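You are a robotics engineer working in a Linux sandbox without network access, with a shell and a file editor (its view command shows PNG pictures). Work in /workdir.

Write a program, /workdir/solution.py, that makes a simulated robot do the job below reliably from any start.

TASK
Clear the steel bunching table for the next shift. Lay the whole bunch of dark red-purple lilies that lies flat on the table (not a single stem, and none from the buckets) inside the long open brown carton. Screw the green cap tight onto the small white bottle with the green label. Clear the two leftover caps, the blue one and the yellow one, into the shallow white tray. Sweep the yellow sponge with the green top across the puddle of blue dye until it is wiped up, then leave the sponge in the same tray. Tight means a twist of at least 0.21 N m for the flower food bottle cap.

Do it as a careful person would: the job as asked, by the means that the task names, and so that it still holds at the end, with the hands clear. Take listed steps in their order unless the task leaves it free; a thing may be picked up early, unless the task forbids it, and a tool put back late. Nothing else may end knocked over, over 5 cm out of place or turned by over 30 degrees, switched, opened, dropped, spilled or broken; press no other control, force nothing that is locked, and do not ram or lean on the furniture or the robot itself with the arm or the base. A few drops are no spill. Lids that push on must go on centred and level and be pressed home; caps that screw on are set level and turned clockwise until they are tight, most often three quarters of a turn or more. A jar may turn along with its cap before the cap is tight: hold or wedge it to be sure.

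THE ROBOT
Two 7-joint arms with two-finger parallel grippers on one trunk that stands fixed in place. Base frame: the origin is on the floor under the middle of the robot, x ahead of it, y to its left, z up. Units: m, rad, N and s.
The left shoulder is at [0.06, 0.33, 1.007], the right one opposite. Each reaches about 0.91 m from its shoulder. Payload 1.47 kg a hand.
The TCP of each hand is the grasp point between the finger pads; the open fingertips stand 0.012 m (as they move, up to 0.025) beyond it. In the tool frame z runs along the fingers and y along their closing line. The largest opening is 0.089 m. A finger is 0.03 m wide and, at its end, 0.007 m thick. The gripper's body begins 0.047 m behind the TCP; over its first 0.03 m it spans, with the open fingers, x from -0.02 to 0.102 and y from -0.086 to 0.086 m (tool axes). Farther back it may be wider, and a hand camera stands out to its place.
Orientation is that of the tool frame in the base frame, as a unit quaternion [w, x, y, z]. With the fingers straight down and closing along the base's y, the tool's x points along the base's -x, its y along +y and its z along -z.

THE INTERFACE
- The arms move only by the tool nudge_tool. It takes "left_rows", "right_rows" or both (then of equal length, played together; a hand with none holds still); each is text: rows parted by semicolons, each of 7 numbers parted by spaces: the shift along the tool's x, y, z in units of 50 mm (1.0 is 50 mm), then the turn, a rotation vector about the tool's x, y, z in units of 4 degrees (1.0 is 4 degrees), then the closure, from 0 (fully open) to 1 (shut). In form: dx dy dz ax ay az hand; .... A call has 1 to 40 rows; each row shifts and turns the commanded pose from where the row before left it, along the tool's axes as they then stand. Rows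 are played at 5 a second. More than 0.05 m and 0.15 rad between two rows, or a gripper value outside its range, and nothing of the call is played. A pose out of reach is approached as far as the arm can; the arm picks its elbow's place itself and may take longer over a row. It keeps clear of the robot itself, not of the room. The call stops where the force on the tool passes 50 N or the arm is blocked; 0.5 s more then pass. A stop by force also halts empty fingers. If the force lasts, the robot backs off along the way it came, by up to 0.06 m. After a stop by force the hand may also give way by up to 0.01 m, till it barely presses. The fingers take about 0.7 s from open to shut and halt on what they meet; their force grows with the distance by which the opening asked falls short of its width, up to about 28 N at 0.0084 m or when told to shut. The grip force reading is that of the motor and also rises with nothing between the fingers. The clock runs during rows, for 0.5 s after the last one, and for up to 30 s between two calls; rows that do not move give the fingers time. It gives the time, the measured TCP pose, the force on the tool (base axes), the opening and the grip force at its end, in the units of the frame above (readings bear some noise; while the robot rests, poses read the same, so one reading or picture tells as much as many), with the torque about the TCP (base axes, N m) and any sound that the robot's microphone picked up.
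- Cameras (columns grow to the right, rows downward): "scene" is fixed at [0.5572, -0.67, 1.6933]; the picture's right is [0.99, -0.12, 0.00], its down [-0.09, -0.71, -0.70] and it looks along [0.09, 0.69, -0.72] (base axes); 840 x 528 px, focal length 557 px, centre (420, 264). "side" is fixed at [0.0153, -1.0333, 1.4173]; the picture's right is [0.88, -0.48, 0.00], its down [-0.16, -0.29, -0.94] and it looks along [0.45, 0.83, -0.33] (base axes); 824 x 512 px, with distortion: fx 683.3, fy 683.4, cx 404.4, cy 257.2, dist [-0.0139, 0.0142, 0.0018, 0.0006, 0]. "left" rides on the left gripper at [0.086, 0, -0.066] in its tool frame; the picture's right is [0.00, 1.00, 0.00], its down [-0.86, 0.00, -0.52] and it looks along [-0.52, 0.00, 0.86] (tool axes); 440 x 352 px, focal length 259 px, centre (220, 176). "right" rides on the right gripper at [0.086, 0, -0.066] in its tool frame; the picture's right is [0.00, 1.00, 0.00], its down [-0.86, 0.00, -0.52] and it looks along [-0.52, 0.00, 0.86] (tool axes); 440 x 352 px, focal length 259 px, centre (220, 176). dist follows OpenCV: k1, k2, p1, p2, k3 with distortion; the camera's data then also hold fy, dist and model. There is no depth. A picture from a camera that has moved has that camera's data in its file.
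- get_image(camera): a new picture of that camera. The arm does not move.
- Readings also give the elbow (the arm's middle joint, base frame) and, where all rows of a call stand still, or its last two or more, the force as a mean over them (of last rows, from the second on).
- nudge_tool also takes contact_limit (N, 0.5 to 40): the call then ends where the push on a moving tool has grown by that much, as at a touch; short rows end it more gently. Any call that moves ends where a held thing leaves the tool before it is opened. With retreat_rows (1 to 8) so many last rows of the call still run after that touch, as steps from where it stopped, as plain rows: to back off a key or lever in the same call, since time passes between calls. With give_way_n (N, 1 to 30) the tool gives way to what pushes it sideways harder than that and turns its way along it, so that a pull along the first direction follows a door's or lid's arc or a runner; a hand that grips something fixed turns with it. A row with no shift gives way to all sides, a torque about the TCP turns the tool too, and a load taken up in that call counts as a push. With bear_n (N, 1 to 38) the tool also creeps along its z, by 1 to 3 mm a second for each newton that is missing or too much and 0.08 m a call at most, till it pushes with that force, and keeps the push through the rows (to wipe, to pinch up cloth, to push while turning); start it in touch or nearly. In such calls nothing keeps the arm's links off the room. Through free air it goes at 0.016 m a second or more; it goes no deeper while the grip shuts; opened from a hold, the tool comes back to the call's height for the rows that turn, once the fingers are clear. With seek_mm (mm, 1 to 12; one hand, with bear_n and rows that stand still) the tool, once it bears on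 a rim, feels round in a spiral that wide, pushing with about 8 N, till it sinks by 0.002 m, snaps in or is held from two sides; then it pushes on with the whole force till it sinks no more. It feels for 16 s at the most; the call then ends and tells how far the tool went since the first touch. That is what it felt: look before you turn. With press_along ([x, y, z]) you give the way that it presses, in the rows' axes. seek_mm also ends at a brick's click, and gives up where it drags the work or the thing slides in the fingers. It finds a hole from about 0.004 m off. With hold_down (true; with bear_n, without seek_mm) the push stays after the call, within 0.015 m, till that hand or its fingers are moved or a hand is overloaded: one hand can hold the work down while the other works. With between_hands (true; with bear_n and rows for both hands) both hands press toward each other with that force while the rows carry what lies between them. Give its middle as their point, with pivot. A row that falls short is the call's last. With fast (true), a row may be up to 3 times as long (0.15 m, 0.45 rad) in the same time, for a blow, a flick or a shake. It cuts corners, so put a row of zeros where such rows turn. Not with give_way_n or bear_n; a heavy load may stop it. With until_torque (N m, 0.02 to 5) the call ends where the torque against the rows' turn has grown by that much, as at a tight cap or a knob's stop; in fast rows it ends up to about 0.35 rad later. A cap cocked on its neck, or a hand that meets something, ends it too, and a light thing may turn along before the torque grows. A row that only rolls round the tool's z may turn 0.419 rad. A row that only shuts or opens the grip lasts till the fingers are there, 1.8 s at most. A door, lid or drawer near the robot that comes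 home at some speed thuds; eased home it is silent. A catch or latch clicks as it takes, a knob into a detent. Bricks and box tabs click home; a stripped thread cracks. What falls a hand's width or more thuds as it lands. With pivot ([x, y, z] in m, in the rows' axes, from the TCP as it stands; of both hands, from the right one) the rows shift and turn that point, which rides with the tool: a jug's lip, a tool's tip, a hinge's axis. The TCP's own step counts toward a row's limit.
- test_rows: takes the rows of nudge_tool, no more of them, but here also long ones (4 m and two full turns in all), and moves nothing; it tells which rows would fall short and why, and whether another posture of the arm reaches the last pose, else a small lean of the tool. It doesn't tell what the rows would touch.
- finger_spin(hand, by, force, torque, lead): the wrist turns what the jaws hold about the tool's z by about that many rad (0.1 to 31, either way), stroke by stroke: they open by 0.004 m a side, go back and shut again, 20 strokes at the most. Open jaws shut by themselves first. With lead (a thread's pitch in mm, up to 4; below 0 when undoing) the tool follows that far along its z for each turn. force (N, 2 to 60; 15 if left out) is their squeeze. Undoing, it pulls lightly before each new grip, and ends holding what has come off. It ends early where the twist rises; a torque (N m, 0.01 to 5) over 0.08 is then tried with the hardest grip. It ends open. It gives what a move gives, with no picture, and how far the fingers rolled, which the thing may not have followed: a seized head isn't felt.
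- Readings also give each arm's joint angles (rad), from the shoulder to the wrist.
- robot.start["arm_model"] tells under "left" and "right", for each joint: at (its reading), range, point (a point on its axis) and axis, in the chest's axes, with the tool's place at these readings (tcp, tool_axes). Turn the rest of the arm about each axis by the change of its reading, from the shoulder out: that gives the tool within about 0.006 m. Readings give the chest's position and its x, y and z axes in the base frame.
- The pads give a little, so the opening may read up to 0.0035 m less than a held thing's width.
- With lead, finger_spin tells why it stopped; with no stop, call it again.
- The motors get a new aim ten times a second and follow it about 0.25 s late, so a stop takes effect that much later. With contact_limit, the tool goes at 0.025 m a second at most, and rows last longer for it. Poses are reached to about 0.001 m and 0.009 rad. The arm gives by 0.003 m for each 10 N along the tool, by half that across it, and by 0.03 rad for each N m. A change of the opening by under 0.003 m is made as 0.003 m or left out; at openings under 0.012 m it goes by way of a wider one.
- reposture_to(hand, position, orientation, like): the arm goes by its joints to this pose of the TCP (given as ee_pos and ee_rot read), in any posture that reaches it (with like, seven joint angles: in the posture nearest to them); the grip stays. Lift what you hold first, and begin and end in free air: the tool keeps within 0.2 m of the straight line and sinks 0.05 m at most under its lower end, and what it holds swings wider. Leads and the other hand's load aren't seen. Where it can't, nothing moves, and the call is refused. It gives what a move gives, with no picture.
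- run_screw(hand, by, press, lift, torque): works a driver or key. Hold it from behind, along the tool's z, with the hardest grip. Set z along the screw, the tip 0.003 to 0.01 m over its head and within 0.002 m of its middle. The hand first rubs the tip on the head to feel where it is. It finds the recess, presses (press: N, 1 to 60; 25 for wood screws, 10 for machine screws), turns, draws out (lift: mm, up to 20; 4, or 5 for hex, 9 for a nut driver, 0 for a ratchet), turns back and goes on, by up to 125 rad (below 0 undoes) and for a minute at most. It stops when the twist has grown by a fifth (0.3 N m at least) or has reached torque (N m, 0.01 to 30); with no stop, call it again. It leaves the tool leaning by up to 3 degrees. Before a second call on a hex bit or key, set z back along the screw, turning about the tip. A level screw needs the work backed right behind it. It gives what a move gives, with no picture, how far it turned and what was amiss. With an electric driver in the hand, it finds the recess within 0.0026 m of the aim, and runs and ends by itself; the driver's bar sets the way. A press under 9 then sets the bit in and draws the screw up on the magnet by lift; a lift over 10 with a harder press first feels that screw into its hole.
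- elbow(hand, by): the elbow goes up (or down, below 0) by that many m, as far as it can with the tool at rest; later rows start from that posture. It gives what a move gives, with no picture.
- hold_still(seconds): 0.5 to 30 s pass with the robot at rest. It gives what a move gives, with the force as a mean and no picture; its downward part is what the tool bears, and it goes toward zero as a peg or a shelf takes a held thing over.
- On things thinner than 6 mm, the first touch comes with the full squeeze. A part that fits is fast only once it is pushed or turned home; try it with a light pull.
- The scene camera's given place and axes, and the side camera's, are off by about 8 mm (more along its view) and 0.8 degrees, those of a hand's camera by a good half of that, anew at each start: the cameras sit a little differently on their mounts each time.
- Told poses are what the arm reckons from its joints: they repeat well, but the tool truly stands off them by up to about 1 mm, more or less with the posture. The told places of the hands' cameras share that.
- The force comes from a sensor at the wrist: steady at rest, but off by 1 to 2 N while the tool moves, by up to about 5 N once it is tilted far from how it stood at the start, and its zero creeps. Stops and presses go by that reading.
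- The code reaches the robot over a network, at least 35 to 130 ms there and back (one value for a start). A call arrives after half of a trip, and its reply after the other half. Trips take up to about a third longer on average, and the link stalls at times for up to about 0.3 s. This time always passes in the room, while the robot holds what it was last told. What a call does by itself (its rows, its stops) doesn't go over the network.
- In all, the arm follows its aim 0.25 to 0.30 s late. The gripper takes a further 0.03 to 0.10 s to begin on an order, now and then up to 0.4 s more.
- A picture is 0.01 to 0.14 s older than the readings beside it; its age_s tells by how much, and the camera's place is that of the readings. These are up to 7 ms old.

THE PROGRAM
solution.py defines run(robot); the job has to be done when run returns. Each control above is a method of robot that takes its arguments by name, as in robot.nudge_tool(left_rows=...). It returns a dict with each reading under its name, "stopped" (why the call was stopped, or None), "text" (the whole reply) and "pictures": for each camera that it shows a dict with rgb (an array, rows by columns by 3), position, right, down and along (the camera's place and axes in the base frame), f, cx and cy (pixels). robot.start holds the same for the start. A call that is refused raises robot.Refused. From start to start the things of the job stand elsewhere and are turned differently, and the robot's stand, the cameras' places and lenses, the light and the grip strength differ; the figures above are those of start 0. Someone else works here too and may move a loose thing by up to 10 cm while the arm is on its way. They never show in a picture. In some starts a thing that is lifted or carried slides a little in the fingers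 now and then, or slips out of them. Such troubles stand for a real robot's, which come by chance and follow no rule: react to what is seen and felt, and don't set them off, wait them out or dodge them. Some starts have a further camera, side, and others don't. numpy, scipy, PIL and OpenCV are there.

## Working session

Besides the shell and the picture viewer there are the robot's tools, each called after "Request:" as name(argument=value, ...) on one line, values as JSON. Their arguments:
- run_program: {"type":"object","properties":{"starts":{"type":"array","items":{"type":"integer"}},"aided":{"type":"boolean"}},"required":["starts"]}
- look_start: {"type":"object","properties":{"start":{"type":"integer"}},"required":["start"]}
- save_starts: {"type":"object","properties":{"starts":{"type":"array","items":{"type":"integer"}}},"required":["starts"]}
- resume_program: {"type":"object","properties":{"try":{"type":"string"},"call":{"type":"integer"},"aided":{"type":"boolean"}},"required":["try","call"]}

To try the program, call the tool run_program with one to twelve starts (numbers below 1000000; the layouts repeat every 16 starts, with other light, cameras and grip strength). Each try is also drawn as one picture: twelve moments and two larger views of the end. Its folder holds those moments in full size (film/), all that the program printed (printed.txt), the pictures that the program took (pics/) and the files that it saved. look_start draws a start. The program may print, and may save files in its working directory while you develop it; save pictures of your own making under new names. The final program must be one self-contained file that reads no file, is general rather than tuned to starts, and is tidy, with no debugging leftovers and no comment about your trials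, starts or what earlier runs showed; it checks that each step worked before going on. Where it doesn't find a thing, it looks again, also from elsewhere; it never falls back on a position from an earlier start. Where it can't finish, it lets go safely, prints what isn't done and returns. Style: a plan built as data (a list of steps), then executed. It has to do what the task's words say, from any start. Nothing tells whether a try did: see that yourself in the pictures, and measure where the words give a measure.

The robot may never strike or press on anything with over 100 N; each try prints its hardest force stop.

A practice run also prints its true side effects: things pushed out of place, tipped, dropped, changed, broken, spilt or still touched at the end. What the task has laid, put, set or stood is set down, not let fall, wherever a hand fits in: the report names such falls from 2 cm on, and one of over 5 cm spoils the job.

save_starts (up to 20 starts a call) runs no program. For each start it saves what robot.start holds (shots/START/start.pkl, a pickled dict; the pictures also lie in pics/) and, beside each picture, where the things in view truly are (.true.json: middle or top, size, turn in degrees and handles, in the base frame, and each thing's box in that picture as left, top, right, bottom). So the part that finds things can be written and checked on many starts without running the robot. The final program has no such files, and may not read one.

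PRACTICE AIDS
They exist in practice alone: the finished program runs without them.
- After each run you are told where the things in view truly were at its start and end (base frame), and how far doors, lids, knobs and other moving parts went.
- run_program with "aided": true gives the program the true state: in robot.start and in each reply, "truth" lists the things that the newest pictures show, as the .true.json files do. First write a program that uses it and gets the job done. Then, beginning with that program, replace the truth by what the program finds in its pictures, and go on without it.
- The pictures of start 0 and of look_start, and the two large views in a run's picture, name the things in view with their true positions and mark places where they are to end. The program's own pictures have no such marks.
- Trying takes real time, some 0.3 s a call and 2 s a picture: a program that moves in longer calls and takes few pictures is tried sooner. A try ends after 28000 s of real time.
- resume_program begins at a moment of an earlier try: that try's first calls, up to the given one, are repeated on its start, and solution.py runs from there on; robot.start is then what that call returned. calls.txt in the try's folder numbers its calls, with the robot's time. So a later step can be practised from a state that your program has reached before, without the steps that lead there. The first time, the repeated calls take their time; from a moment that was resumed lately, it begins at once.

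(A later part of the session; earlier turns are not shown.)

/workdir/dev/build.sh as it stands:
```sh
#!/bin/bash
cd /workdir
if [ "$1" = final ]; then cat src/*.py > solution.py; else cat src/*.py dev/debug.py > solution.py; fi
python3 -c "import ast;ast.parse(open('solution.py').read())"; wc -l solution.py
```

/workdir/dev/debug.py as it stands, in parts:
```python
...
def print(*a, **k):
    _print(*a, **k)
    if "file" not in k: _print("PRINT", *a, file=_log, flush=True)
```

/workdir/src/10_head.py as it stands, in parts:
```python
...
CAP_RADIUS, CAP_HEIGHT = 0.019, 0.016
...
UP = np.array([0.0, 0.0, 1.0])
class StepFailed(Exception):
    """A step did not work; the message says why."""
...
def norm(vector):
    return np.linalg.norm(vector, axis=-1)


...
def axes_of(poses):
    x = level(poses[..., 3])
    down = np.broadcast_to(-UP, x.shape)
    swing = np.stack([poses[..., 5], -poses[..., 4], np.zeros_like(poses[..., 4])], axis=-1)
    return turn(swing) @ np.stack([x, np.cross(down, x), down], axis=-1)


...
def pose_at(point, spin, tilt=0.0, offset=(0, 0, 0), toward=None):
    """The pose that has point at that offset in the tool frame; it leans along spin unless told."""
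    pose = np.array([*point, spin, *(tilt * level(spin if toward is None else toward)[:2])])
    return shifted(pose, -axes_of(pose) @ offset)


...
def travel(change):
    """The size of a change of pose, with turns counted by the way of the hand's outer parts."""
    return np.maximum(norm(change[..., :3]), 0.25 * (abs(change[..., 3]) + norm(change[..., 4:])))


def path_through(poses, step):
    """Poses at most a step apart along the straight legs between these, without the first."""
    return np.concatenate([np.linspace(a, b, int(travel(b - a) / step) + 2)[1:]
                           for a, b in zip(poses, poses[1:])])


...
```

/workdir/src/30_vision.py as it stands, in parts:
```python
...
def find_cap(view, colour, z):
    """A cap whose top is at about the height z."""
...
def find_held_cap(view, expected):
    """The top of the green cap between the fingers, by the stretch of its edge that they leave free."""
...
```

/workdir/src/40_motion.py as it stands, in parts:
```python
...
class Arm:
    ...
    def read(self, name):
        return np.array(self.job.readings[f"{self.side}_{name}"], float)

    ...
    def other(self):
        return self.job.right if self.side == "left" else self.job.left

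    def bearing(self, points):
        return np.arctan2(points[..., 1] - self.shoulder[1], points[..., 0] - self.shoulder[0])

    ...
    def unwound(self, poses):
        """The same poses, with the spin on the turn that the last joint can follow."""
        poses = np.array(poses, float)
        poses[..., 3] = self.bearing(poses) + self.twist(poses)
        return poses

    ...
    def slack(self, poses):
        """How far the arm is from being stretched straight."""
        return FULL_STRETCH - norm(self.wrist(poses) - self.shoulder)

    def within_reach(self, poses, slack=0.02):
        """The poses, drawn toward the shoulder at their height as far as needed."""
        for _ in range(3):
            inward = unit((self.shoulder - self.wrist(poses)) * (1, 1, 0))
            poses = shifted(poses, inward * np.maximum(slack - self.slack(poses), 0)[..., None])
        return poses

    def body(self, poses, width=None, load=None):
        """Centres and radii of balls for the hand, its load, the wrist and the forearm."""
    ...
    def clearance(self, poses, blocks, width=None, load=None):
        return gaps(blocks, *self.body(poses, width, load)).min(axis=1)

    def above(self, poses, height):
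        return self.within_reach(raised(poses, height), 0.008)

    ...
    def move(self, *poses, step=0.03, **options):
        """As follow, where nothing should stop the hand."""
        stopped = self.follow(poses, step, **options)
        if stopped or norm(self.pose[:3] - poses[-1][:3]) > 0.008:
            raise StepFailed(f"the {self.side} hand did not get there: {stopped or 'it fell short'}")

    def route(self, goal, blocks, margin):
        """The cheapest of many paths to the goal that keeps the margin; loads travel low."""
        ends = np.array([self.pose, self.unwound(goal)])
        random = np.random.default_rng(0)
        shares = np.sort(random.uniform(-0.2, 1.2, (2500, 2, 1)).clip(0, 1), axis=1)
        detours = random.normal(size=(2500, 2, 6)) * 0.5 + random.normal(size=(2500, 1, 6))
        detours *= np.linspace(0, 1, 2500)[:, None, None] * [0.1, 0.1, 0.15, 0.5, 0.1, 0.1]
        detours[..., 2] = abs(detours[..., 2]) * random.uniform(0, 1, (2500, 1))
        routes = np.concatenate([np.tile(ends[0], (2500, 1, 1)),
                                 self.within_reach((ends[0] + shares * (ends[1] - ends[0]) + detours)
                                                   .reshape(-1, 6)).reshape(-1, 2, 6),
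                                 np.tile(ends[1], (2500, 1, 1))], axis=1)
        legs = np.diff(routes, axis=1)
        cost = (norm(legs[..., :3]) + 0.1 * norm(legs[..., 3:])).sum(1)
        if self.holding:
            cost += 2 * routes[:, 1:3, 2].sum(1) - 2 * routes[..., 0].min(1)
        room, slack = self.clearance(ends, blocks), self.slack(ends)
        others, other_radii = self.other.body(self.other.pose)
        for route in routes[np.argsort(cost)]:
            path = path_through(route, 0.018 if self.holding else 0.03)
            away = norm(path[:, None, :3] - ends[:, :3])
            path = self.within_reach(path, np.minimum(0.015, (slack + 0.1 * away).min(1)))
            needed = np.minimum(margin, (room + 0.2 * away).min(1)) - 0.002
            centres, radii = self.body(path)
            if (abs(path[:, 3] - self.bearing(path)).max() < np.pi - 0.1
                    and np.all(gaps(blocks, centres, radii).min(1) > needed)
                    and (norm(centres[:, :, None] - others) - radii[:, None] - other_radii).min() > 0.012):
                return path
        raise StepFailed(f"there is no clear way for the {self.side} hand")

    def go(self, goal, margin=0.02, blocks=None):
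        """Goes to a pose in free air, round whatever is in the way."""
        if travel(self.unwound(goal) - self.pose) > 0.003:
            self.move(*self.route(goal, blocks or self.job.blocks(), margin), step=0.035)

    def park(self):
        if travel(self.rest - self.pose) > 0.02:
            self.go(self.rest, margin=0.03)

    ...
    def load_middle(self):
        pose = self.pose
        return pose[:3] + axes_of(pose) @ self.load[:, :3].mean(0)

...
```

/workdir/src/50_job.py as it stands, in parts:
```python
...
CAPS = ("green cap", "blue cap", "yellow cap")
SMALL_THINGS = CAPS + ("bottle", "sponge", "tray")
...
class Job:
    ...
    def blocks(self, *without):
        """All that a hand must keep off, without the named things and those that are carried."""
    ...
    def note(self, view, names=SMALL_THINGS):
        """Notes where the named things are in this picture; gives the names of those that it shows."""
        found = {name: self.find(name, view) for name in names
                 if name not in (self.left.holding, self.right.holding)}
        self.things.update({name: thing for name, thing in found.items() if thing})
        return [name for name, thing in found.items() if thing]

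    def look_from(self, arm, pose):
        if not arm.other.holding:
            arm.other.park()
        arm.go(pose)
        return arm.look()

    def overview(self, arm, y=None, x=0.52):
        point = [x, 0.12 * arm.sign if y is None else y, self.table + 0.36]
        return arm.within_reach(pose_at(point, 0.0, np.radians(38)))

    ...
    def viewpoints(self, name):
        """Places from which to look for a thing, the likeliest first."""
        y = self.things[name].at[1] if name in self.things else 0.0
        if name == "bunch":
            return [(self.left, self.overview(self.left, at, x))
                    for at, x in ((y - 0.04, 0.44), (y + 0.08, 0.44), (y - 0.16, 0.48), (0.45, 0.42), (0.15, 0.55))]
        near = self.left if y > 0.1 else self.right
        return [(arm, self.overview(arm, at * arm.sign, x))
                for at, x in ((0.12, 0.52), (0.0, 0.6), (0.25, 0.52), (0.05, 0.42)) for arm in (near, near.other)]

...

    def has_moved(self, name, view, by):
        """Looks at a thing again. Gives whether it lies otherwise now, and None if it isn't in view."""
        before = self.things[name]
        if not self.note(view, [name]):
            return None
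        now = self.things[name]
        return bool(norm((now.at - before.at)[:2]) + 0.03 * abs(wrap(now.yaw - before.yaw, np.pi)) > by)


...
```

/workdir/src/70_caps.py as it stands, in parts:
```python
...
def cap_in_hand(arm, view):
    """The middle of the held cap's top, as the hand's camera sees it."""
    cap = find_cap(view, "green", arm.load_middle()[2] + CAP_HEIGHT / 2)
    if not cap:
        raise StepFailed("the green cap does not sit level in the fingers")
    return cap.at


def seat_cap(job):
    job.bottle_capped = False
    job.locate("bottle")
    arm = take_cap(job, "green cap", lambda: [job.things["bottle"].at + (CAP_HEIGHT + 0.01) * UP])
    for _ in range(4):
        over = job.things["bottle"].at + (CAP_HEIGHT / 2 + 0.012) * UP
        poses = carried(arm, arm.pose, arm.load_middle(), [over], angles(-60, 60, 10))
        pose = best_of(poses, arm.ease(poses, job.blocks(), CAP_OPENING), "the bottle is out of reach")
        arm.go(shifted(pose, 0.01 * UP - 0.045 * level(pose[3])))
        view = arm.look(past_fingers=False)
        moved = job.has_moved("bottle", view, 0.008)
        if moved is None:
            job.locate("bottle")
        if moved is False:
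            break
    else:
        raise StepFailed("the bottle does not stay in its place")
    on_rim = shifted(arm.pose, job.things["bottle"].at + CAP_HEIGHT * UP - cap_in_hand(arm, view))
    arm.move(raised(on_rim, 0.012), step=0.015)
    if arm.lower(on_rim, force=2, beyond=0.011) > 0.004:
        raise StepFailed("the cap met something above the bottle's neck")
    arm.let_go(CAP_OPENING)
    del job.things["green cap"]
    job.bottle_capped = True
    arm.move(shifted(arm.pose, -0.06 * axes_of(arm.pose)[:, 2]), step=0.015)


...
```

```bash
cd /workdir; python3 - <<'E'
p='src/40_motion.py'; s=open(p).read()
old=s[s.index('        room, slack = self.clearance(ends, blocks)'):s.index('    def park(self):')]
new='''        room, slack = self.clearance(ends, blocks), self.slack(ends)
        for route in routes[np.argsort(cost)]:
            path = path_through(route, 0.018 if self.holding else 0.03)
            away = norm(path[:, None, :3] - ends[:, :3])
            path = self.within_reach(path, np.minimum(0.015, (slack + 0.1 * away).min(1)))
            needed = np.minimum(margin, (room + 0.2 * away).min(1)) - 0.002
            if (abs(path[:, 3] - self.bearing(path)).max() < np.pi - 0.1
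                    and np.all(self.clearance(path, blocks) > needed) and self.room_from_other(path) > 0.012):
                return path
        raise StepFailed(f"there is no clear way for the {self.side} hand")

    def go(self, goal, margin=0.02, blocks=None):
        """Goes to a pose in free air, round whatever is in the way."""
        if travel(self.unwound(goal) - self.pose) > 0.003:
            self.move(*self.route(goal, blocks or self.job.blocks(), margin), step=0.035)

'''
s=s.replace(old,new)
s=s.replace('''    def above(self, poses, height):''','''    def room_from_other(self, poses):
        (centres, radii), (others, other_radii) = self.body(poses), self.other.body(self.other.pose)
        return (norm(centres[:, :, None] - others) - radii[:, None] - other_radii).min()

    def above(self, poses, height):''')
open(p,'w').write(s)

p='src/50_job.py'; s=open(p).read()
old=s[s.index('        near = self.left if y > 0.1'):s.index('    def has_moved')]
new='''        near = self.left if y > -0.03 or name in CAPS and y > -0.1 else self.right
        spots = ((np.clip(y, -0.35, 0.0), 0.52), (0.0, 0.62), (0.15, 0.52), (-0.15, 0.55), (0.0, 0.42))
        aslant = [(arm, pose_at(arm.rest[:3] + [0.05, -0.07 * arm.sign, 0], -0.8 * arm.sign, 1.0))
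                  for arm in (near, near.other)]
        return [(arm, self.overview(arm, at, x)) for at, x in spots for arm in (near, near.other)] + aslant

    def locate(self, name):
        """Looks for a thing from one place after another, and notes the others on the way."""
        for arm, pose in self.viewpoints(name):
            in_the_way = arm.holding or arm.other.holding and arm.room_from_other(pose) < 0.03
            if not in_the_way and arm.clearance(pose, self.blocks())[0] > 0.02:
                if name in self.note(self.look_from(arm, pose), {name, *SMALL_THINGS}):
                    return self.things[name]
        raise StepFailed(f"the {name} is not to be seen")

'''
s=s.replace(old,new)
open(p,'w').write(s)

p='src/70_caps.py'; s=open(p).read()
s=s.replace('''    cap = find_cap(view, "green", arm.load_middle()[2] + CAP_HEIGHT / 2)
    if not cap:
        raise StepFailed("the green cap does not sit level in the fingers")
    return cap.at
''','''    top = find_held_cap(view, arm.load_middle() + CAP_HEIGHT / 2 * UP)
    if top is None:
        raise StepFailed("the green cap does not sit level in the fingers")
    return top
''')
s=s.replace('''    job.bottle_capped = False
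    job.locate("bottle")
''','''    job.bottle_capped = False
    if "bottle" not in job.things:
        job.locate("bottle")
''')
open(p,'w').write(s)
E
dev/build.sh
cat > dev/sum.py <<'E'
import sys,glob,re
for r in sorted(glob.glob('/workdir/runs/'+sys.argv[1]+'*'),key=lambda s:(s[14:17],int(s.split('start')[1]))):
    print('##',r[14:])
    for l in open(r+'/log.txt'):
        l=l.rstrip()
        if l.startswith('PRINT') or 'sound' in l or 'hear' in l or ('STOP' in l and not ('STOP touch' in l and 'lower' in l)) or (len(sys.argv)>2 and re.search(sys.argv[2],l)):
            l=re.sub(r' q \[.*?\]| M \[.*?\]|np.float64| el \[.*?\]','',l); print('  ',l[:int(sys.argv[3]) if len(sys.argv)>3 else 330])
E
```

```text
1547 solution.py
```

Request:
run_program(starts=[0,4,11,12], aided=true)

```text
start 0: the program ran to its end; ended at 521 s after 216 calls; force stops 0; side effects: none; picture: runs/008_start0/film.png
truly, at the start (base frame, m): alstroemeria bunch middle [0.549, 0.473, 0.9], turned -88.0 degrees; open bouquet carton middle [0.85, 0.0, 0.922], turned -90.0 degrees; flower food bottle middle [0.634, -0.089, 0.944], turned -45.0 degrees; blue dye bottle cap middle [0.67, 0.24, 0.868], turned -90.0 degrees; ornament tray middle [0.58, -0.26, 0.877], turned 0.0 degrees; buffer bottle cap middle [0.67, 0.14, 0.868], turned -90.0 degrees; sponge middle [0.517, -0.089, 0.876]
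truly, at the end (base frame, m): alstroemeria bunch middle [0.881, 0.033, 0.904], turned -99.0 degrees; open bouquet carton middle [0.85, 0.0, 0.922], turned -90.0 degrees; flower food bottle middle [0.636, -0.087, 0.944], turned -42.0 degrees; blue dye bottle cap middle [0.644, -0.293, 0.872], turned -149.0 degrees; ornament tray middle [0.58, -0.26, 0.877], turned 0.0 degrees; buffer bottle cap middle [0.644, -0.224, 0.872], turned -93.0 degrees; sponge middle [0.548, -0.256, 0.88]; daisy bunch middle [0.72, -0.449, 1.137], turned 135.0 degrees; chrysanthemum bunch middle [0.721, 0.442, 1.137], turned -135.0 degrees; daisy bunch middle [0.72, -0.609, 1.137], turned -135.0 degrees; chrysanthemum bunch middle [0.721, 0.601, 1.137], turned 135.0 degrees
To set the green cap on the bottle: the left hand did not get there: it fell short
To screw the green cap tight: the cap is not on the bottle
To screw the green cap tight: the cap is not on the bottle
To screw the green cap tight: the cap is not on the bottle
To put the yellow cap in the tray: the right hand did not get there: stopped in row 14 (right hand): the held thing left the tool; the commanded pose is now the measured one
Not done: screw the green cap tight

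start 4: the program ran to its end; ended at 453 s after 187 calls; force stops 0; side effects: sponge was laid on the spill, not wiped over it; picture: runs/008_start4/film.png
truly, at the start (base frame, m): alstroemeria bunch middle [0.599, 0.473, 0.9], turned -88.0 degrees; open bouquet carton middle [0.9, 0.0, 0.922], turned -90.0 degrees; flower food bottle middle [0.678, -0.034, 0.944], turned -75.0 degrees; blue dye bottle cap middle [0.72, 0.24, 0.868], turned -90.0 degrees; ornament tray middle [0.63, -0.26, 0.877], turned 0.0 degrees; buffer bottle cap middle [0.72, 0.14, 0.868], turned -90.0 degrees; sponge middle [0.577, -0.017, 0.876]
truly, at the end (base frame, m): alstroemeria bunch middle [0.599, 0.473, 0.9], turned -88.0 degrees; open bouquet carton middle [0.9, 0.0, 0.922], turned -90.0 degrees; flower food bottle middle [0.679, -0.034, 0.944], turned -74.0 degrees; blue dye bottle cap middle [0.72, 0.24, 0.868], turned -90.0 degrees; ornament tray middle [0.63, -0.26, 0.877], turned 0.0 degrees; buffer bottle cap middle [0.72, 0.14, 0.868], turned -90.0 degrees; sponge middle [0.577, -0.017, 0.876]; chrysanthemum bunch middle [0.771, 0.442, 1.137], turned -135.0 degrees; daisy bunch middle [0.77, -0.449, 1.137], turned 135.0 degrees; chrysanthemum bunch middle [0.771, 0.601, 1.137], turned 135.0 degrees; daisy bunch middle [0.77, -0.609, 1.137], turned -135.0 degrees
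To lay the lilies in the carton: the bunch is not to be seen
To lay the lilies in the carton: the bunch is not to be seen
To lay the lilies in the carton: the bunch is not to be seen
To screw the green cap tight: there is no clear way for the left hand
To screw the green cap tight: there is no clear way for the left hand
Freeing the left hand: there is no clear way for the left hand
To screw the green cap tight: there is no clear way for the left hand
Freeing the left hand: there is no clear way for the left hand
To put the blue cap in the tray: there is no room to take the blue cap
To put the blue cap in the tray: there is no room to take the blue cap
To put the blue cap in the tray: there is no room to take the blue cap
To put the yellow cap in the tray: there is no room to take the yellow cap
To put the yellow cap in the tray: there is no room to take the yellow cap
To put the yellow cap in the tray: there is no room to take the yellow cap
To wipe up the dye: the dye is not to be seen
To wipe up the dye: the dye is not to be seen
To wipe up the dye: the dye is not to be seen
To leave the sponge in the tray: there is no room to take the sponge
To leave the sponge in the tray: there is no room to take the sponge
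To leave the sponge in the tray: there is no room to take the sponge
Not done: lay the lilies in the carton; screw the green cap tight; put the blue cap in the tray; put the yellow cap in the tray; wipe up the dye; leave the sponge in the tray

start 11: the program ran to its end; ended at 723 s after 320 calls; force stops 0; side effects: none; picture: runs/008_start11/film.png
truly, at the start (base frame, m): alstroemeria bunch middle [0.599, 0.373, 0.9], turned -88.0 degrees; open bouquet carton middle [0.9, -0.1, 0.922], turned -90.0 degrees; flower food bottle middle [0.731, -0.189, 0.944], turned -9.0 degrees; blue dye bottle cap middle [0.72, 0.14, 0.868], turned -90.0 degrees; ornament tray middle [0.63, -0.36, 0.877], turned 0.0 degrees; buffer bottle cap middle [0.72, 0.04, 0.868], turned -90.0 degrees; sponge middle [0.537, -0.105, 0.876]
truly, at the end (base frame, m): alstroemeria bunch middle [0.9, -0.044, 0.904], turned -101.0 degrees; open bouquet carton middle [0.904, -0.094, 0.922], turned -90.0 degrees; flower food bottle middle [0.731, -0.189, 0.944], turned -9.0 degrees; blue dye bottle cap middle [0.694, -0.392, 0.872], turned -141.0 degrees; ornament tray middle [0.63, -0.36, 0.877], turned 0.0 degrees; buffer bottle cap middle [0.693, -0.325, 0.872], turned -139.0 degrees; sponge middle [0.598, -0.358, 0.88]; chrysanthemum bunch middle [0.771, 0.501, 1.137], turned 135.0 degrees; daisy bunch middle [0.77, -0.549, 1.137], turned 135.0 degrees; chrysanthemum bunch middle [0.771, 0.342, 1.137], turned -135.0 degrees
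To survey the table: the carton is not to be seen
To survey the table: the carton is not to be seen
To screw the green cap tight: the fingers did not get the bottle
To screw the green cap tight: the fingers did not get the bottle
To screw the green cap tight: the fingers did not get the bottle
Not done: screw the green cap tight

start 12: the program ran to its end; ended at 576 s after 140 calls; force stops 0; side effects: far bucket b4 was pushed out of place; picture: runs/008_start12/film.png
truly, at the start (base frame, m): alstroemeria bunch middle [0.549, 0.423, 0.9], turned -88.0 degrees; open bouquet carton middle [0.85, -0.05, 0.922], turned -90.0 degrees; flower food bottle middle [0.607, -0.097, 0.944], turned -88.0 degrees; blue dye bottle cap middle [0.67, 0.19, 0.868], turned -90.0 degrees; ornament tray middle [0.598, -0.271, 0.877], turned -91.0 degrees; buffer bottle cap middle [0.67, 0.09, 0.868], turned -90.0 degrees; sponge middle [0.516, -0.083, 0.876]
truly, at the end (base frame, m): alstroemeria bunch middle [0.552, 0.422, 0.9], turned -87.0 degrees; open bouquet carton middle [0.85, -0.05, 0.922], turned -90.0 degrees; flower food bottle middle [0.607, -0.097, 0.944], turned -88.0 degrees; blue dye bottle cap middle [0.67, 0.19, 0.868], turned -90.0 degrees; ornament tray middle [0.598, -0.271, 0.877], turned -91.0 degrees; buffer bottle cap middle [0.67, 0.09, 0.868], turned -90.0 degrees; sponge middle [0.595, -0.23, 0.88]; daisy bunch middle [0.72, -0.499, 1.137], turned 135.0 degrees; chrysanthemum bunch middle [0.721, 0.551, 1.137], turned 135.0 degrees; daisy bunch middle [0.72, -0.659, 1.137], turned -135.0 degrees; chrysanthemum bunch middle [0.785, 0.454, 1.135], turned 44.0 degrees
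To survey the table: the carton is not to be seen
To survey the table: the carton is not to be seen
To lay the lilies in the carton: the left hand did not get there: it fell short
Freeing the left hand: there is no clear way for the left hand
To lay the lilies in the carton: the bunch is not to be seen
Freeing the left hand: there is no clear way for the left hand
To lay the lilies in the carton: the bunch is not to be seen
Freeing the left hand: there is no clear way for the left hand
To set the green cap on the bottle: there is no clear way for the left hand
Freeing the left hand: there is no clear way for the left hand
To set the green cap on the bottle: there is no clear way for the left hand
Freeing the left hand: there is no clear way for the left hand
To set the green cap on the bottle: there is no clear way for the left hand
Freeing the left hand: there is no clear way for the left hand
To put the blue cap in the tray: there is no clear way for the left hand
Freeing the left hand: there is no clear way for the left hand
To put the blue cap in the tray: there is no clear way for the left hand
Freeing the left hand: there is no clear way for the left hand
To put the blue cap in the tray: there is no clear way for the left hand
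Freeing the left hand: there is no clear way for the left hand
To put the yellow cap in the tray: there is no clear way for the left hand
Freeing the left hand: there is no clear way for the left hand
To put the yellow cap in the tray: there is no clear way for the left hand
Freeing the left hand: there is no clear way for the left hand
To put the yellow cap in the tray: there is no clear way for the left hand
Freeing the left hand: there is no clear way for the left hand
Not done: lay the lilies in the carton; set the green cap on the bottle; screw the green cap tight; put the blue cap in the tray; put the yellow cap in the tray
```

```bash
cd /workdir; python3 dev/sum.py 008 'choose_lay|room_to|openton' 420
```

```text
## 008_start0
   #3 LOOK right | alstnch [0.549, 0.473, 0.9] -88.0 6 | openton [0.85, 0.0, 0.922] -90.0  | flowtle [0.634, -0.089, 0.944] -45.0  | bluecap [0.67, 0.24, 0.868] -90.0  | ornaray [0.58, -0.26, 0.877] 0.0  | buffcap [0.67, 0.14, 0.868] -90.0  | sponnge [0.517, -0.089, 0.876]
       choose_lay -> Lay(behind=0.0, pitch=(0.21971646974417594), pose=array([ 0.865 ,  0.0712,  0.907 , -1.7919,  0.5587, -0.429 ]), gap=(0.0)) 0.4s
   PRINT To set the green cap on the bottle: the left hand did not get there: it fell short
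   PRINT To screw the green cap tight: the cap is not on the bottle
   PRINT To screw the green cap tight: the cap is not on the bottle
   PRINT To screw the green cap tight: the cap is not on the bottle
   #156 t376.2 clear_cap>put_in_tray>go>move right n32  p [0.566 0.039 0.931 0.102 0.626 0.325] sl0.234 F [-0.4, -0.1, -0.1] w 0.0329 0.0 STOP stopped in row 14 (right hand): the held thing left the tool; the commanded pose is now the measured one {'stopped in row 14 (right hand)': 'the held thing left the tool; the commanded pose is now the measured one'}
   PRINT To put the yellow cap in the tray: the right hand did not get there: stopped in row 14 (right hand): the held thing left the tool; the commanded pose is now the measured one
   PRINT Not done: screw the green cap tight
## 008_start4
   #3 LOOK right | alstnch [0.599, 0.473, 0.9] -88.0 6 | openton [0.9, 0.0, 0.922] -90.0  | flowtle [0.678, -0.034, 0.944] -75.0  | bluecap [0.72, 0.24, 0.868] -90.0  | ornaray [0.63, -0.26, 0.877] 0.0  | buffcap [0.72, 0.14, 0.868] -90.0  | sponnge [0.577, -0.017, 0.876]
       choose_lay -> Lay(behind=0.0, pitch=(0.1767499589626213), pose=array([ 0.6887,  0.0709,  0.9078, -1.7381,  0.4914, -0.3506]), gap=(0.0)) 0.2s
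   PRINT To lay the lilies in the carton: the bunch is not to be seen
       choose_lay -> Lay(behind=0.0, pitch=(0.15507717347530553), pose=array([ 0.6931,  0.0714,  0.9076, -1.7523,  0.5356, -0.3448]), gap=(0.0)) 0.2s
   PRINT To lay the lilies in the carton: the bunch is not to be seen
       choose_lay -> Lay(behind=0.0, pitch=(0.22068867762446367), pose=array([ 0.6757,  0.0696,  0.9082, -1.6872,  0.376 , -0.3567]), gap=(0.0)) 0.2s
   PRINT To lay the lilies in the carton: the bunch is not to be seen
   PRINT To screw the green cap tight: there is no clear way for the left hand
   #85 t228.4 <module>>tighten_cap>turn_cap right n1 {'hand': 'right', 'by': 6.3, 'force': 20, 'torque': 0.3, 'lead': 3} p [ 0.659 -0.093  1.044 -0.06   0.008 -0.   ] sl0.016 F [-0.4, -0.3, 0.4] w 0.0563 0.2 STOP the twist at the wrist rose to the torque asked for {'fingers rolled': 4.433, 'strokes': 4}
   PRINT To screw the green cap tight: there is no clear way for the left hand
   PRINT Freeing the left hand: there is no clear way for the left hand
   PRINT To screw the green cap tight: there is no clear way for the left hand
   PRINT Freeing the left hand: there is no clear way for the left hand
   PRINT To put the blue cap in the tray: there is no room to take the blue cap
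   PRINT To put the blue cap in the tray: there is no room to take the blue cap
   PRINT To put the blue cap in the tray: there is no room to take the blue cap
   PRINT To put the yellow cap in the tray: there is no room to take the yellow cap
   PRINT To put the yellow cap in the tray: there is no room to take the yellow cap
   PRINT To put the yellow cap in the tray: there is no room to take the yellow cap
   PRINT To wipe up the dye: the dye is not to be seen
   PRINT To wipe up the dye: the dye is not to be seen
   PRINT To wipe up the dye: the dye is not to be seen
   PRINT To leave the sponge in the tray: there is no room to take the sponge
   PRINT To leave the sponge in the tray: there is no room to take the sponge
   PRINT To leave the sponge in the tray: there is no room to take the sponge
   PRINT Not done: lay the lilies in the carton; screw the green cap tight; put the blue cap in the tray; put the yellow cap in the tray; wipe up the dye; leave the sponge in the tray
## 008_start11
   #3 LOOK right | alstnch [0.599, 0.373, 0.9] -88.0 6 | openton [0.9, -0.1, 0.922] -90.0  | flowtle [0.731, -0.189, 0.944] -9.0  | bluecap [0.72, 0.14, 0.868] -90.0  | ornaray [0.63, -0.36, 0.877] 0.0  | buffcap [0.72, 0.04, 0.868] -90.0  | sponnge [0.537, -0.105, 0.876]
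   PRINT To survey the table: the carton is not to be seen
   PRINT To survey the table: the carton is not to be seen
       choose_lay -> Lay(behind=0.09, pitch=(0.09999999999999737), pose=array([ 0.8881,  0.066 ,  0.967 , -1.649 ,  0.7511, -0.2492]), gap=(0.06923180707840057)) 0.6s
       room_to_draw -> 0.038 0.0s
       room_to_draw -> 0.038 0.0s
   #49 LOOK left | openton [0.876, -0.094, 0.922] -86.0
       choose_lay -> Lay(behind=0.09, pitch=(0.1), pose=array([ 0.8851,  0.0748,  0.9058, -1.6831,  0.6691, -0.2682]), gap=(0.007599477283383691)) 0.8s
   #74 LOOK left | alstnch [0.9, -0.044, 0.904] -101.0 45 | openton [0.904, -0.094, 0.922] -90.0
   PRINT To screw the green cap tight: the fingers did not get the bottle
   PRINT To screw the green cap tight: the fingers did not get the bottle
   PRINT To screw the green cap tight: the fingers did not get the bottle
   PRINT Not done: screw the green cap tight
## 008_start12
   #3 LOOK right | alstnch [0.549, 0.423, 0.9] -88.0 6 | openton [0.85, -0.05, 0.922] -90.0  | flowtle [0.607, -0.097, 0.944] -88.0  | bluecap [0.67, 0.19, 0.868] -90.0  | ornaray [0.598, -0.271, 0.877] -91.0  | buffcap [0.67, 0.09, 0.868] -90.0  | sponnge [0.516, -0.083, 0.876]
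   PRINT To survey the table: the carton is not to be seen
   PRINT To survey the table: the carton is not to be seen
       choose_lay -> Lay(behind=0.0, pitch=(0.2799045269402891), pose=array([ 0.8588,  0.0286,  0.9074, -1.8125,  0.5482, -0.4925]), gap=(2.4380320605133698e-11)) 0.3s
   PRINT To lay the lilies in the carton: the left hand did not get there: it fell short
   PRINT Freeing the left hand: there is no clear way for the left hand
       choose_lay -> Lay(behind=0.0, pitch=(0.2799045269402891), pose=array([ 0.8588,  0.0286,  0.9074, -1.8125,  0.5482, -0.4925]), gap=(2.4380320605133698e-11)) 0.3s
   PRINT To lay the lilies in the carton: the bunch is not to be seen
   PRINT Freeing the left hand: there is no clear way for the left hand
       choose_lay -> Lay(behind=0.0, pitch=(0.2799045269402891), pose=array([ 0.8588,  0.0286,  0.9074, -1.8125,  0.5482, -0.4925]), gap=(2.4380320605133698e-11)) 0.3s
   PRINT To lay the lilies in the carton: the bunch is not to be seen
   PRINT Freeing the left hand: there is no clear way for the left hand
   PRINT To set the green cap on the bottle: there is no clear way for the left hand
   PRINT Freeing the left hand: there is no clear way for the left hand
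   PRINT To set the green cap on the bottle: there is no clear way for the left hand
   PRINT Freeing the left hand: there is no clear way for the left hand
   PRINT To set the green cap on the bottle: there is no clear way for the left hand
   PRINT Freeing the left hand: there is no clear way for the left hand
   PRINT To put the blue cap in the tray: there is no clear way for the left hand
   PRINT Freeing the left hand: there is no clear way for the left hand
   PRINT To put the blue cap in the tray: there is no clear way for the left hand
   PRINT Freeing the left hand: there is no clear way for the left hand
   PRINT To put the blue cap in the tray: there is no clear way for the left hand
   PRINT Freeing the left hand: there is no clear way for the left hand
   PRINT To put the yellow cap in the tray: there is no clear way for the left hand
   PRINT Freeing the left hand: there is no clear way for the left hand
   PRINT To put the yellow cap in the tray: there is no clear way for the left hand
   PRINT Freeing the left hand: there is no clear way for the left hand
   PRINT To put the yellow cap in the tray: there is no clear way for the left hand
   PRINT Freeing the left hand: there is no clear way for the left hand
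   PRINT Not done: lay the lilies in the carton; set the green cap on the bottle; screw the green cap tight; put the blue cap in the tray; put the yellow cap in the tray
```

```bash
cd /workdir; cat > dev/lg.sh <<'E'
#!/bin/bash
# lg.sh run from to [width]
awk -v a=$2 -v b=$3 '/^#[0-9]+ /{n=substr($1,2)+0} n>=a&&n<=b' /workdir/runs/$1/log.txt | sed -E 's/ M \[[^]]*\]//; s/np.float64//g; s/  +/ /g; s/<module>>//' | cut -c1-${4:-260}
E
chmod +x dev/lg.sh; grep -n "find_carton" runs/008_start{4,11,12}/log.txt | sed -E 's/np.float64//' | cut -c6-130; n=$(grep -B1 -m1 "fell short" runs/008_start12/log.txt | head -1 | cut -d' ' -f1 | tr -d '#'); dev/lg.sh 008_start12 $((n-8)) $((n+2)) | grep -v saw; echo;  n=$(grep -B1 -m1 "fell short" runs/008_start0/log.txt | head -1 | cut -d' ' -f1 | tr -d '#'); dev/lg.sh 008_start0 $((n-4)) $((n+1))
```

```text
008_start4/log.txt:9:    find_carton -> Thing(at=array([ 0.63  , -0.0568,  0.985 ]), yaw=(1.563222297866002)) 0.8s
008_start4/log.txt:46:    find_carton -> Thing(at=array([0.6818, 0.0008, 0.9842]), yaw=(1.5689580597969044)) 0.8s
008_start11/log.txt:9:    find_carton -> None 0.8s
008_start11/log.txt:20:    find_carton -> None 0.8s
008_start11/log.txt:31:    find_carton -> Thing(at=array([ 0.6785, -0.1435,  0.985 ]), yaw=(1.5667045281584633)) 0.8s
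008_start11/log.txt:65:    find_carton -> Thing(at=array([ 0.9011, -0.0989,  0.9841]), yaw=(1.568607031096657)) 0.8s
008_start11/log.txt:79:    find_carton -> Thing(at=array([ 0.8753, -0.0929,  0.9841]), yaw=(1.6297577641063927)) 0.7s
008_start11/log.txt:100:    find_carton -> Thing(at=array([ 0.8751, -0.0933,  0.9841]), yaw=(1.6218328491036809)) 0.7s
008_start11/log.txt:111:    find_carton -> Thing(at=array([ 0.9042, -0.0929,  0.9841]), yaw=(1.5698942456638547)) 0.7s
008_start12/log.txt:9:    find_carton -> None 0.8s
008_start12/log.txt:20:    find_carton -> None 0.8s
008_start12/log.txt:31:    find_carton -> Thing(at=array([ 0.8516, -0.0582,  0.985 ]), yaw=(1.572191596464822)) 0.9s
008_start12/log.txt:71:    find_carton -> Thing(at=array([ 0.8493, -0.0493,  0.9845]), yaw=(1.567364001920772)) 0.8s
#47 LOOK left
#48 t113.3 lay_bunch>take_bunch>grip left n2 p [ 0.44 0.412 1.22 -0. 0.658 0.002] sl0.243 F [0.6, -0.2, -0.4] w 0.064 0.1 q [0.4, -0.8, -0.4, 2.2, -0.4, 1.1, 0.1] el [-0.1, 0.43, 1.24] 
#49 t118.0 lay_bunch>take_bunch>go>move left n20 p [ 0.547 0.454 0.975 -1.548 0.187 -0.38 ] sl0.191 F [0.1, 0.2, 0.1] w 0.064 0.0 q [1.4, -0.9, -1.5, 2.0, -0.5, 1.1, -1.5] el [0.08, 0.56, 1.2] 
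#50 LOOK left
 stems_offset -> 0.0010000000000000009 0.0s
#51 t121.7 lay_bunch>take_bunch left n3 {'contact_limit': 4} p [ 0.547 0.455 0.905 -1.551 0.189 -0.368] sl0.217 F [0.3, 0.1, 0.4] w 0.064 0.0 q [1.5, -0.9, -1.6, 2.1, -0.6, 1.0, -1.5] el [0.08, 0.57, 1.19] 
#52 t123.2 lay_bunch>take_bunch>grip left n2 p [ 0.547 0.455 0.905 -1.549 0.191 -0.37 ] sl0.217 F [-0.1, 0.0, 0.4] w 0.0352 25.7 q [1.4, -0.9, -1.6, 2.1, -0.6, 1.0, -1.5] el [0.08, 0.57, 1.19] 
#53 t124.6 lay_bunch>move left n4 p [ 0.547 0.456 0.935 -1.551 0.187 -0.367] sl0.207 F [0.0, 0.2, -2.8] w 0.0352 25.4 q [1.4, -0.9, -1.6, 2.0, -0.6, 1.1, -1.5] el [0.08, 0.56, 1.19] 
#54 t141.8 lay_bunch>go>move left n40 p [ 0.837 0.038 1.034 -1.814 0.548 -0.502] sl0.010 F [0.2, 0.3, -2.7] w 0.0352 25.3 q [3.1, -1.3, -1.7, 0.7, -1.2, 1.0, -1.2] el [0.34, 0.3, 1.09] 
#55 t144.2 lay_bunch>move left n5 p [ 0.845 0.032 0.987 -1.813 0.554 -0.489] sl0.011 F [0.2, 0.5, -2.9] w 0.0352 24.8 q [3.1, -1.4, -1.6, 0.7, -1.4, 1.0, -1.2] el [0.35, 0.3, 1.06] {'left hand out of reach, approached as far as the arm can': 'row 4 (row 4: joi
PRINT To lay the lilies in the carton: the left hand did not get there: it fell short
#56 t145.3 free_hands>free_hand>let_go>grip right n2 p [ 0.4 -0.45 1.217 0.002 0.666 -0.005] sl0.255 F [-0.1, 0.6, -0.2] w 0.089 0.0 q [-0.9, -0.8, 0.2, 2.2, 0.6, 1.2, -0.8] el [-0.04, -0.18, 1.25] 
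PRINT Freeing the left hand: there is no clear way for the left hand
#57 t155.8 free_hands>free_hand>let_go>grip right n2 p [ 0.4 -0.45 1.217 0.002 0.666 -0.005] sl0.255 F [-0.1, 0.6, -0.1] w 0.089 0.1 q [-0.9, -0.8, 0.2, 2.2, 0.6, 1.2, -0.8] el [-0.04, -0.18, 1.25] 
 choose_lay -> Lay(behind=0.0, pitch=(0.2799045269402891), pose=array([ 0.8588, 0.0286, 0.9074, -1.8125, 0.5482, -0.4925]), gap=(2.4380320605133698e-11)) 0.3s
PRINT To lay the lilies in the carton: the bunch is not to be seen

#52 t141.2 seat_cap>take_cap>take>grip left n2 p [ 0.657 0.043 0.89 -0.974 0.196 -0.286] sl0.123 F [-0.1, 0.5, -0.2] w 0.0377 16.8 q [2.7, -1.0, -1.9, 1.6, -1.0, 0.9, -0.1] el [0.31, 0.4, 1.15] 
#53 t142.7 seat_cap>take_cap>take>move left n2 p [ 0.658 0.043 0.905 -0.975 0.198 -0.287] sl0.120 F [-0.1, 0.6, -0.2] w 0.0377 16.5 q [2.7, -1.0, -1.9, 1.6, -1.0, 1.0, -0.1] el [0.31, 0.4, 1.15] 
#54 t147.1 seat_cap>go>move left n18 p [ 0.595 -0.06 1.08 -0.634 0.281 -0.202] sl0.071 F [0.1, 1.1, 0.0] w 0.0377 16.4 q [3.0, -0.7, -1.8, 1.3, -0.8, 1.3, 0.4] el [0.27, 0.32, 1.22] 
#55 LOOK left | flowcap [0.599, -0.062, 1.058] -71.0 
 saw | bottle [ 0.632 -0.0898] 0
 cap_in_hand -> [ 0.5973 -0.0623 1.0644] 0.0s
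#56 t148.6 seat_cap>move left n4 p [ 0.616 -0.077 1.074 -0.636 0.279 -0.206] sl0.050 F [-0.1, 0.1, -0.2] w 0.0377 16.2 q [3.1, -1.0, -1.6, 1.1, -1.1, 1.5, 0.4] el [0.31, 0.3, 1.17] {'left hand out of reach, approached as far as the arm can': 'row 3 (row 3: joi
PRINT To set the green cap on the bottle: the left hand did not get there: it fell short
#57 t149.6 free_hands>free_hand>let_go>grip right n2 p [ 0.4 -0.45 1.218 0. 0.662 -0.002] sl0.253 F [0.3, 0.3, -0.6] w 0.0888 0.1 q [-2.4, 1.1, 2.6, 2.2, -0.7, 1.3, 0.3] el [-0.1, -0.52, 1.18] 
```

View /workdir/runs/008_start12/film.png

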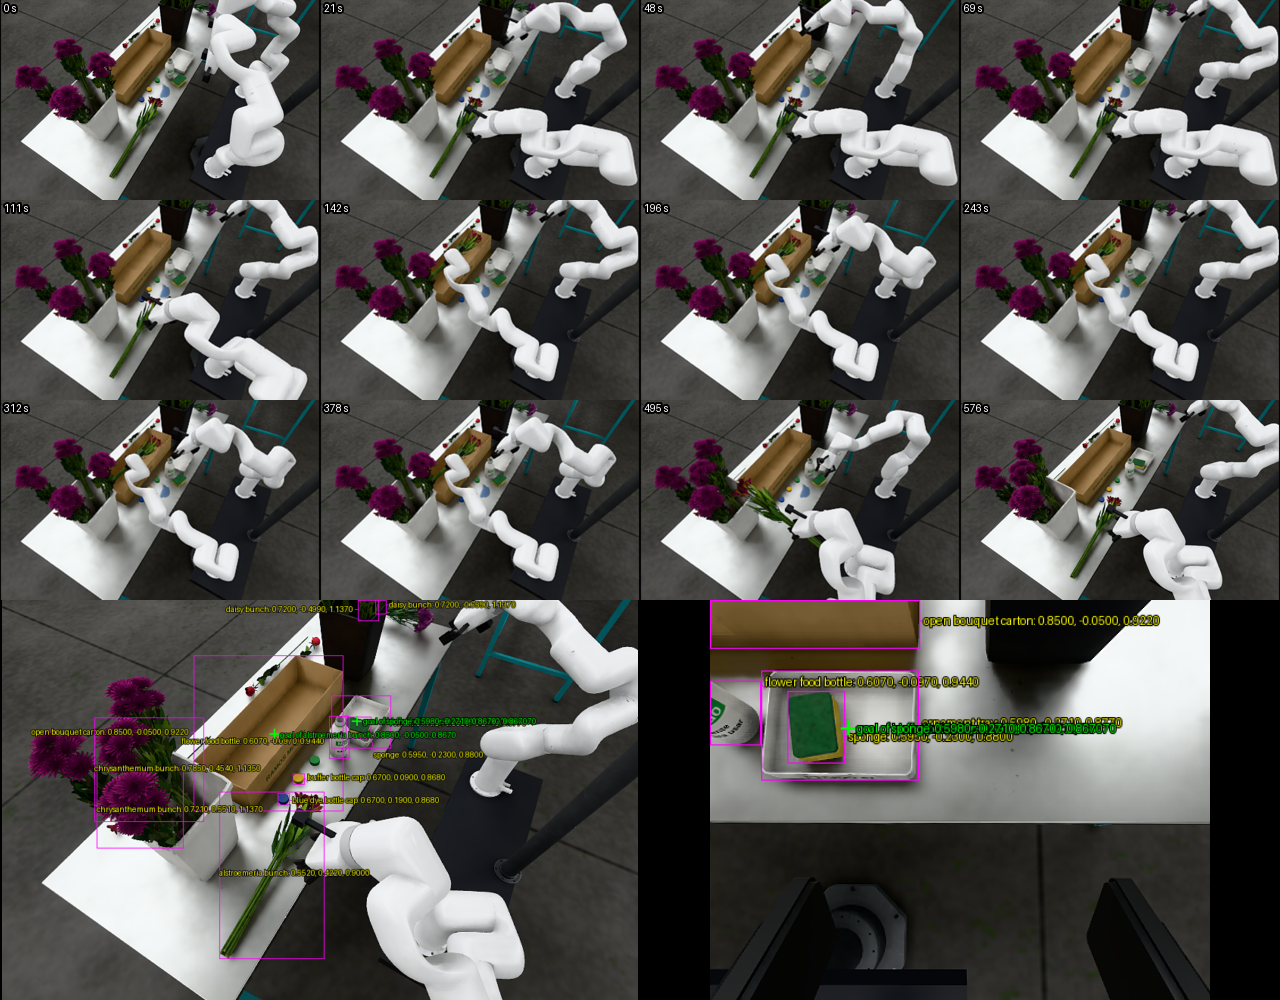

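```bash
cd /workdir; grep -h -o "{'left hand out of reach.*" runs/008_start12/log.txt | head -1; cat > dev/t7.py <<'E'
import re; exec(open('dev/rl.py').read()); sys.path.insert(0,'dev'); import kin
def parse(run):
    out=[]
    for l in open(run+'/log.txt'):
        m=re.match(r'#(\d+) t\S+ (\S+) (left|right) n(\d+).* p \[(.*?)\].* q \[(.*?)\]',l)
        if m: out.append((int(m[1]),m[3],np.array(m[5].split(),float),np.array(m[6].split(','),float),m[2]))
    return out
for run in('runs/008_start12','runs/008_start0'):
  last={}
  for n,h,p,q,who in parse(run)[:34]:
    if h in last and travel(p-last[h][0])>.1:
        p0,q0=last[h]; qq=q0
        for w in path_through([p0,p],.01): qq,e=kin.ik(h,qq,w[:3],axes_of(w),4)
        print(n,h,q0,'->',q,'pred',qq.round(1))
    last[h]=(p,q)
E
python3 dev/t7.py | sed -E 's/ +/ /g'
```

```text
{'left hand out of reach, approached as far as the arm can': 'row 4 (row 4: joint 1 at its end (1 is at the shoulder); short by 0.007 m and 0.0 rad)'}
5 right [ 0.1 -0.9 -0.3 2.2 -0.2 1.1 -0.2] -> [ 0.1 -0.3 0.4 1.9 -0.2 1. 0.6] pred [ 0.1 -0.3 0.4 1.9 -0.2 1. 0.6]
8 right [ 0.1 -0.3 0.4 1.9 -0.2 1. 0.6] -> [ 0.1 -0.9 -0.3 2.2 -0.2 1.1 -0.2] pred [ 0.1 -0.9 -0.3 2.2 -0.1 1.1 -0.2]
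13 right [ 0.1 -0.9 -0.3 2.2 -0.2 1.1 -0.2] -> [ 0.1 -0.3 0.4 1.9 -0.2 1. 0.6] pred [ 0.1 -0.3 0.4 1.9 -0.2 1. 0.6]
16 right [ 0.1 -0.3 0.4 1.9 -0.2 1. 0.6] -> [ 0.1 -0.9 -0.3 2.2 -0.2 1.1 -0.2] pred [ 0.1 -0.9 -0.3 2.2 -0.1 1.1 -0.2]
21 right [ 0.1 -0.9 -0.3 2.2 -0.2 1.1 -0.2] -> [ 0.1 -0.3 0.4 1.9 -0.2 1. 0.6] pred [ 0.1 -0.3 0.4 1.9 -0.2 1. 0.6]
23 right [ 0.1 -0.3 0.4 1.9 -0.2 1. 0.6] -> [ 0. 0.1 0.3 1.6 -0.4 0.8 0.5] pred [ 0. 0.1 0.3 1.6 -0.4 0.8 0.5]
25 right [ 0. 0.1 0.3 1.6 -0.4 0.8 0.5] -> [ 0.2 -0. 0.4 2.2 0. 0.2 -0. ] pred [ 0.2 -0. 0.4 2.2 0. 0.2 -0. ]
27 right [ 0.2 -0. 0.4 2.2 0. 0.2 -0. ] -> [ 0.6 0.5 0.3 1.1 -0.5 1.3 1.8] pred [ 0.6 0.5 0.3 1.1 -0.5 1.3 1.8]
29 right [ 0.6 0.5 0.3 1.1 -0.5 1.3 1.8] -> [ 0.3 0.7 0.5 0.9 -0.4 1.4 0.1] pred [ 0.3 0.7 0.6 0.9 -0.4 1.4 0.2]
31 right [ 0.3 0.7 0.5 0.9 -0.4 1.4 0.1] -> [-0.1 0.7 0.9 1.1 -0.3 1.3 -1.4] pred [-0.1 0.7 0.9 1.1 -0.3 1.3 -1.4]
33 right [-0.1 0.7 0.9 1.1 -0.3 1.3 -1.4] -> [-0.9 -0.8 0.2 2.2 0.6 1.3 -0.8] pred [-0.9 -0.8 0.2 2.2 0.6 1.2 -0.8]
34 left [-0.2 -0.8 -0.2 2.2 0.1 1.1 -0.4] -> [-0.3 -0.4 0.7 1.9 0. 1. 0.4] pred [-0.3 -0.4 0.7 1.9 0. 1. 0.4]
36 left [-0.3 -0.4 0.7 1.9 0. 1. 0.4] -> [-0.1 0.4 0.9 1.3 -0.9 1.1 0.9] pred [-0.1 0.4 0.9 1.3 -0.9 1.1 0.9]
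38 left [-0.1 0.4 0.9 1.3 -0.9 1.1 0.9] -> [-0.1 -0.3 0.5 2.5 0.6 0.2 -0.4] pred [-0.1 -0.3 0.5 2.5 0.5 0.2 -0.4]
40 left [-0.1 -0.3 0.5 2.5 0.6 0.2 -0.4] -> [-0.1 0.2 0.3 1.6 0.3 1.1 -1.7] pred [-0.1 0.2 0.3 1.6 0.3 1.1 -1.7]
42 left [-0.1 0.2 0.3 1.6 0.3 1.1 -1.7] -> [ 0.2 0.3 0.2 1.3 -0.1 1.3 0. ] pred [ 0.2 0.3 0.2 1.3 -0.1 1.3 0. ]
44 left [ 0.2 0.3 0.2 1.3 -0.1 1.3 0. ] -> [ 0.5 0.2 0. 1.6 -0.3 1.1 1.8] pred [ 0.5 0.2 0.1 1.6 -0.3 1.1 1.8]
46 left [ 0.5 0.2 0. 1.6 -0.3 1.1 1.8] -> [ 0.4 -0.8 -0.4 2.2 -0.4 1.1 0.1] pred [ 0.5 -0.9 -0.4 2.2 -0.4 1.1 0.1]
49 left [ 0.4 -0.8 -0.4 2.2 -0.4 1.1 0.1] -> [ 1.4 -0.9 -1.5 2. -0.5 1.1 -1.5] pred [ 1.4 -0.8 -1.5 2. -0.5 1.1 -1.5]
54 left [ 1.4 -0.9 -1.6 2. -0.6 1.1 -1.5] -> [ 3.1 -1.3 -1.7 0.7 -1.2 1. -1.2] pred [ 3.1 -1.2 -2. 0.7 -0.8 0.9 -1.3]
5 right [-0.2 -0.8 -0.2 2.2 0.1 1.1 -0.4] -> [-0.3 -0.4 0.7 1.9 0. 1. 0.4] pred [-0.3 -0.4 0.7 1.9 0. 1. 0.4]
7 right [-0.3 -0.4 0.7 1.9 0. 1. 0.4] -> [-0.3 0.2 1. 1.5 -0.7 1. 0.9] pred [-0.4 0.2 1. 1.5 -0.7 1. 0.9]
9 right [-0.3 0.2 1. 1.5 -0.7 1. 0.9] -> [-0.5 0.2 1.1 2.1 -0.5 0.2 0.3] pred [-0.5 0.1 1.1 2.1 -0.4 0.2 0.3]
11 right [-0.5 0.2 1.1 2.1 -0.5 0.2 0.3] -> [ 0.5 0.7 0.6 0.9 -0.7 1.4 1.8] pred [ 0.5 0.7 0.6 0.9 -0.7 1.4 1.8]
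13 right [ 0.5 0.7 0.6 0.9 -0.7 1.4 1.8] -> [ 0.2 0.7 0.9 0.9 -0.6 1.5 0.2] pred [ 0.2 0.7 0.9 0.9 -0.6 1.5 0.2]
15 right [ 0.2 0.7 0.9 0.9 -0.6 1.5 0.2] -> [ 0. 0.9 1.2 0.9 -0.6 1.4 -1.3] pred [ 0. 0.9 1.2 0.9 -0.6 1.4 -1.3]
17 right [ 0. 0.9 1.2 0.9 -0.6 1.4 -1.3] -> [-2.4 1.1 2.6 2.2 -0.7 1.3 0.3] pred [-2.4 1.1 2.6 2.2 -0.7 1.3 0.3]
18 left [ 0.4 -1. -0.5 2.2 -0.4 1.2 0. ] -> [ 0.4 -0.3 0.1 1.9 -0.4 1. 0.6] pred [ 0.5 -0.3 0.1 1.9 -0.4 1. 0.7]
20 left [ 0.4 -0.3 0.1 1.9 -0.4 1. 0.6] -> [ 0.4 -0.1 -0. 1.8 -0.4 0.8 0.5] pred [ 0.4 -0.1 0. 1.8 -0.4 0.8 0.5]
22 left [ 0.4 -0.1 -0. 1.8 -0.4 0.8 0.5] -> [ 0.5 -0.4 -0.2 2.6 -0.3 0.2 0.2] pred [ 0.5 -0.4 -0.2 2.6 -0.3 0.2 0.2]
24 left [ 0.5 -0.4 -0.2 2.6 -0.3 0.2 0.2] -> [ 0.9 0.2 -0.8 1.7 0.5 1.2 -1.9] pred [ 0.9 0.2 -0.9 1.7 0.5 1.2 -1.9]
26 left [ 0.9 0.2 -0.8 1.7 0.5 1.2 -1.9] -> [ 1.1 0.5 -1.1 1.4 0.4 1.3 -0.3] pred [ 1.1 0.4 -1. 1.4 0.4 1.3 -0.2]
28 left [ 1.1 0.5 -1.1 1.4 0.4 1.3 -0.3] -> [ 1.7 0.7 -1.6 1.7 0.5 1.2 1.2] pred [ 1.7 0.7 -1.6 1.7 0.5 1.2 1.2]
30 left [ 1.7 0.7 -1.6 1.7 0.5 1.2 1.2] -> [ 2.2 0.7 -2.9 2.1 0.6 1.2 -0.8] pred [ 2.5 0.6 -3. 2.1 0.5 1.1 -0.7]
33 left [ 2.2 0.7 -2.9 2.1 0.6 1.2 -0.8] -> [ 2.1 -0.2 -2.6 1.9 0.3 1.1 -2.1] pred [ 2.4 -0.1 -2.9 1.9 0.4 1.1 -2.2]
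38 left [ 2.1 -0.2 -2.6 2. 0.3 1. -2.2] -> [ 3.1 -1.2 -2. 0.7 -0.9 0.9 -1.3] pred [ 3.1 -1. -2.5 0.8 -0.3 0.8 -1.4]
43 left [ 3. -1.4 -1.9 0.7 -1.1 0.8 -1.3] -> [ 3. -1.2 -1.8 0.7 -1.1 1. -1.3] pred [ 3. -1.2 -1.8 0.7 -1. 1. -1.3]
45 left [ 3. -1.2 -1.8 0.7 -1.1 1. -1.3] -> [ 2.6 -0.5 -1.8 1.4 -1. 1.1 0.9] pred [ 2.6 -0.4 -1.8 1.4 -1. 1.1 0.9]
47 left [ 2.6 -0.5 -1.8 1.4 -1. 1.1 0.9] -> [ 2.3 -0.2 -1.3 1.6 -0.8 1.2 1. ] pred [ 2.3 -0.2 -1.3 1.6 -0.8 1.3 1. ]
49 left [ 2.3 -0.2 -1.3 1.6 -0.8 1.2 1. ] -> [ 2.7 -0.9 -1.8 1.5 -0.9 1.1 -0.1] pred [ 2.7 -1. -1.8 1.5 -0.9 1.1 -0.1]
```

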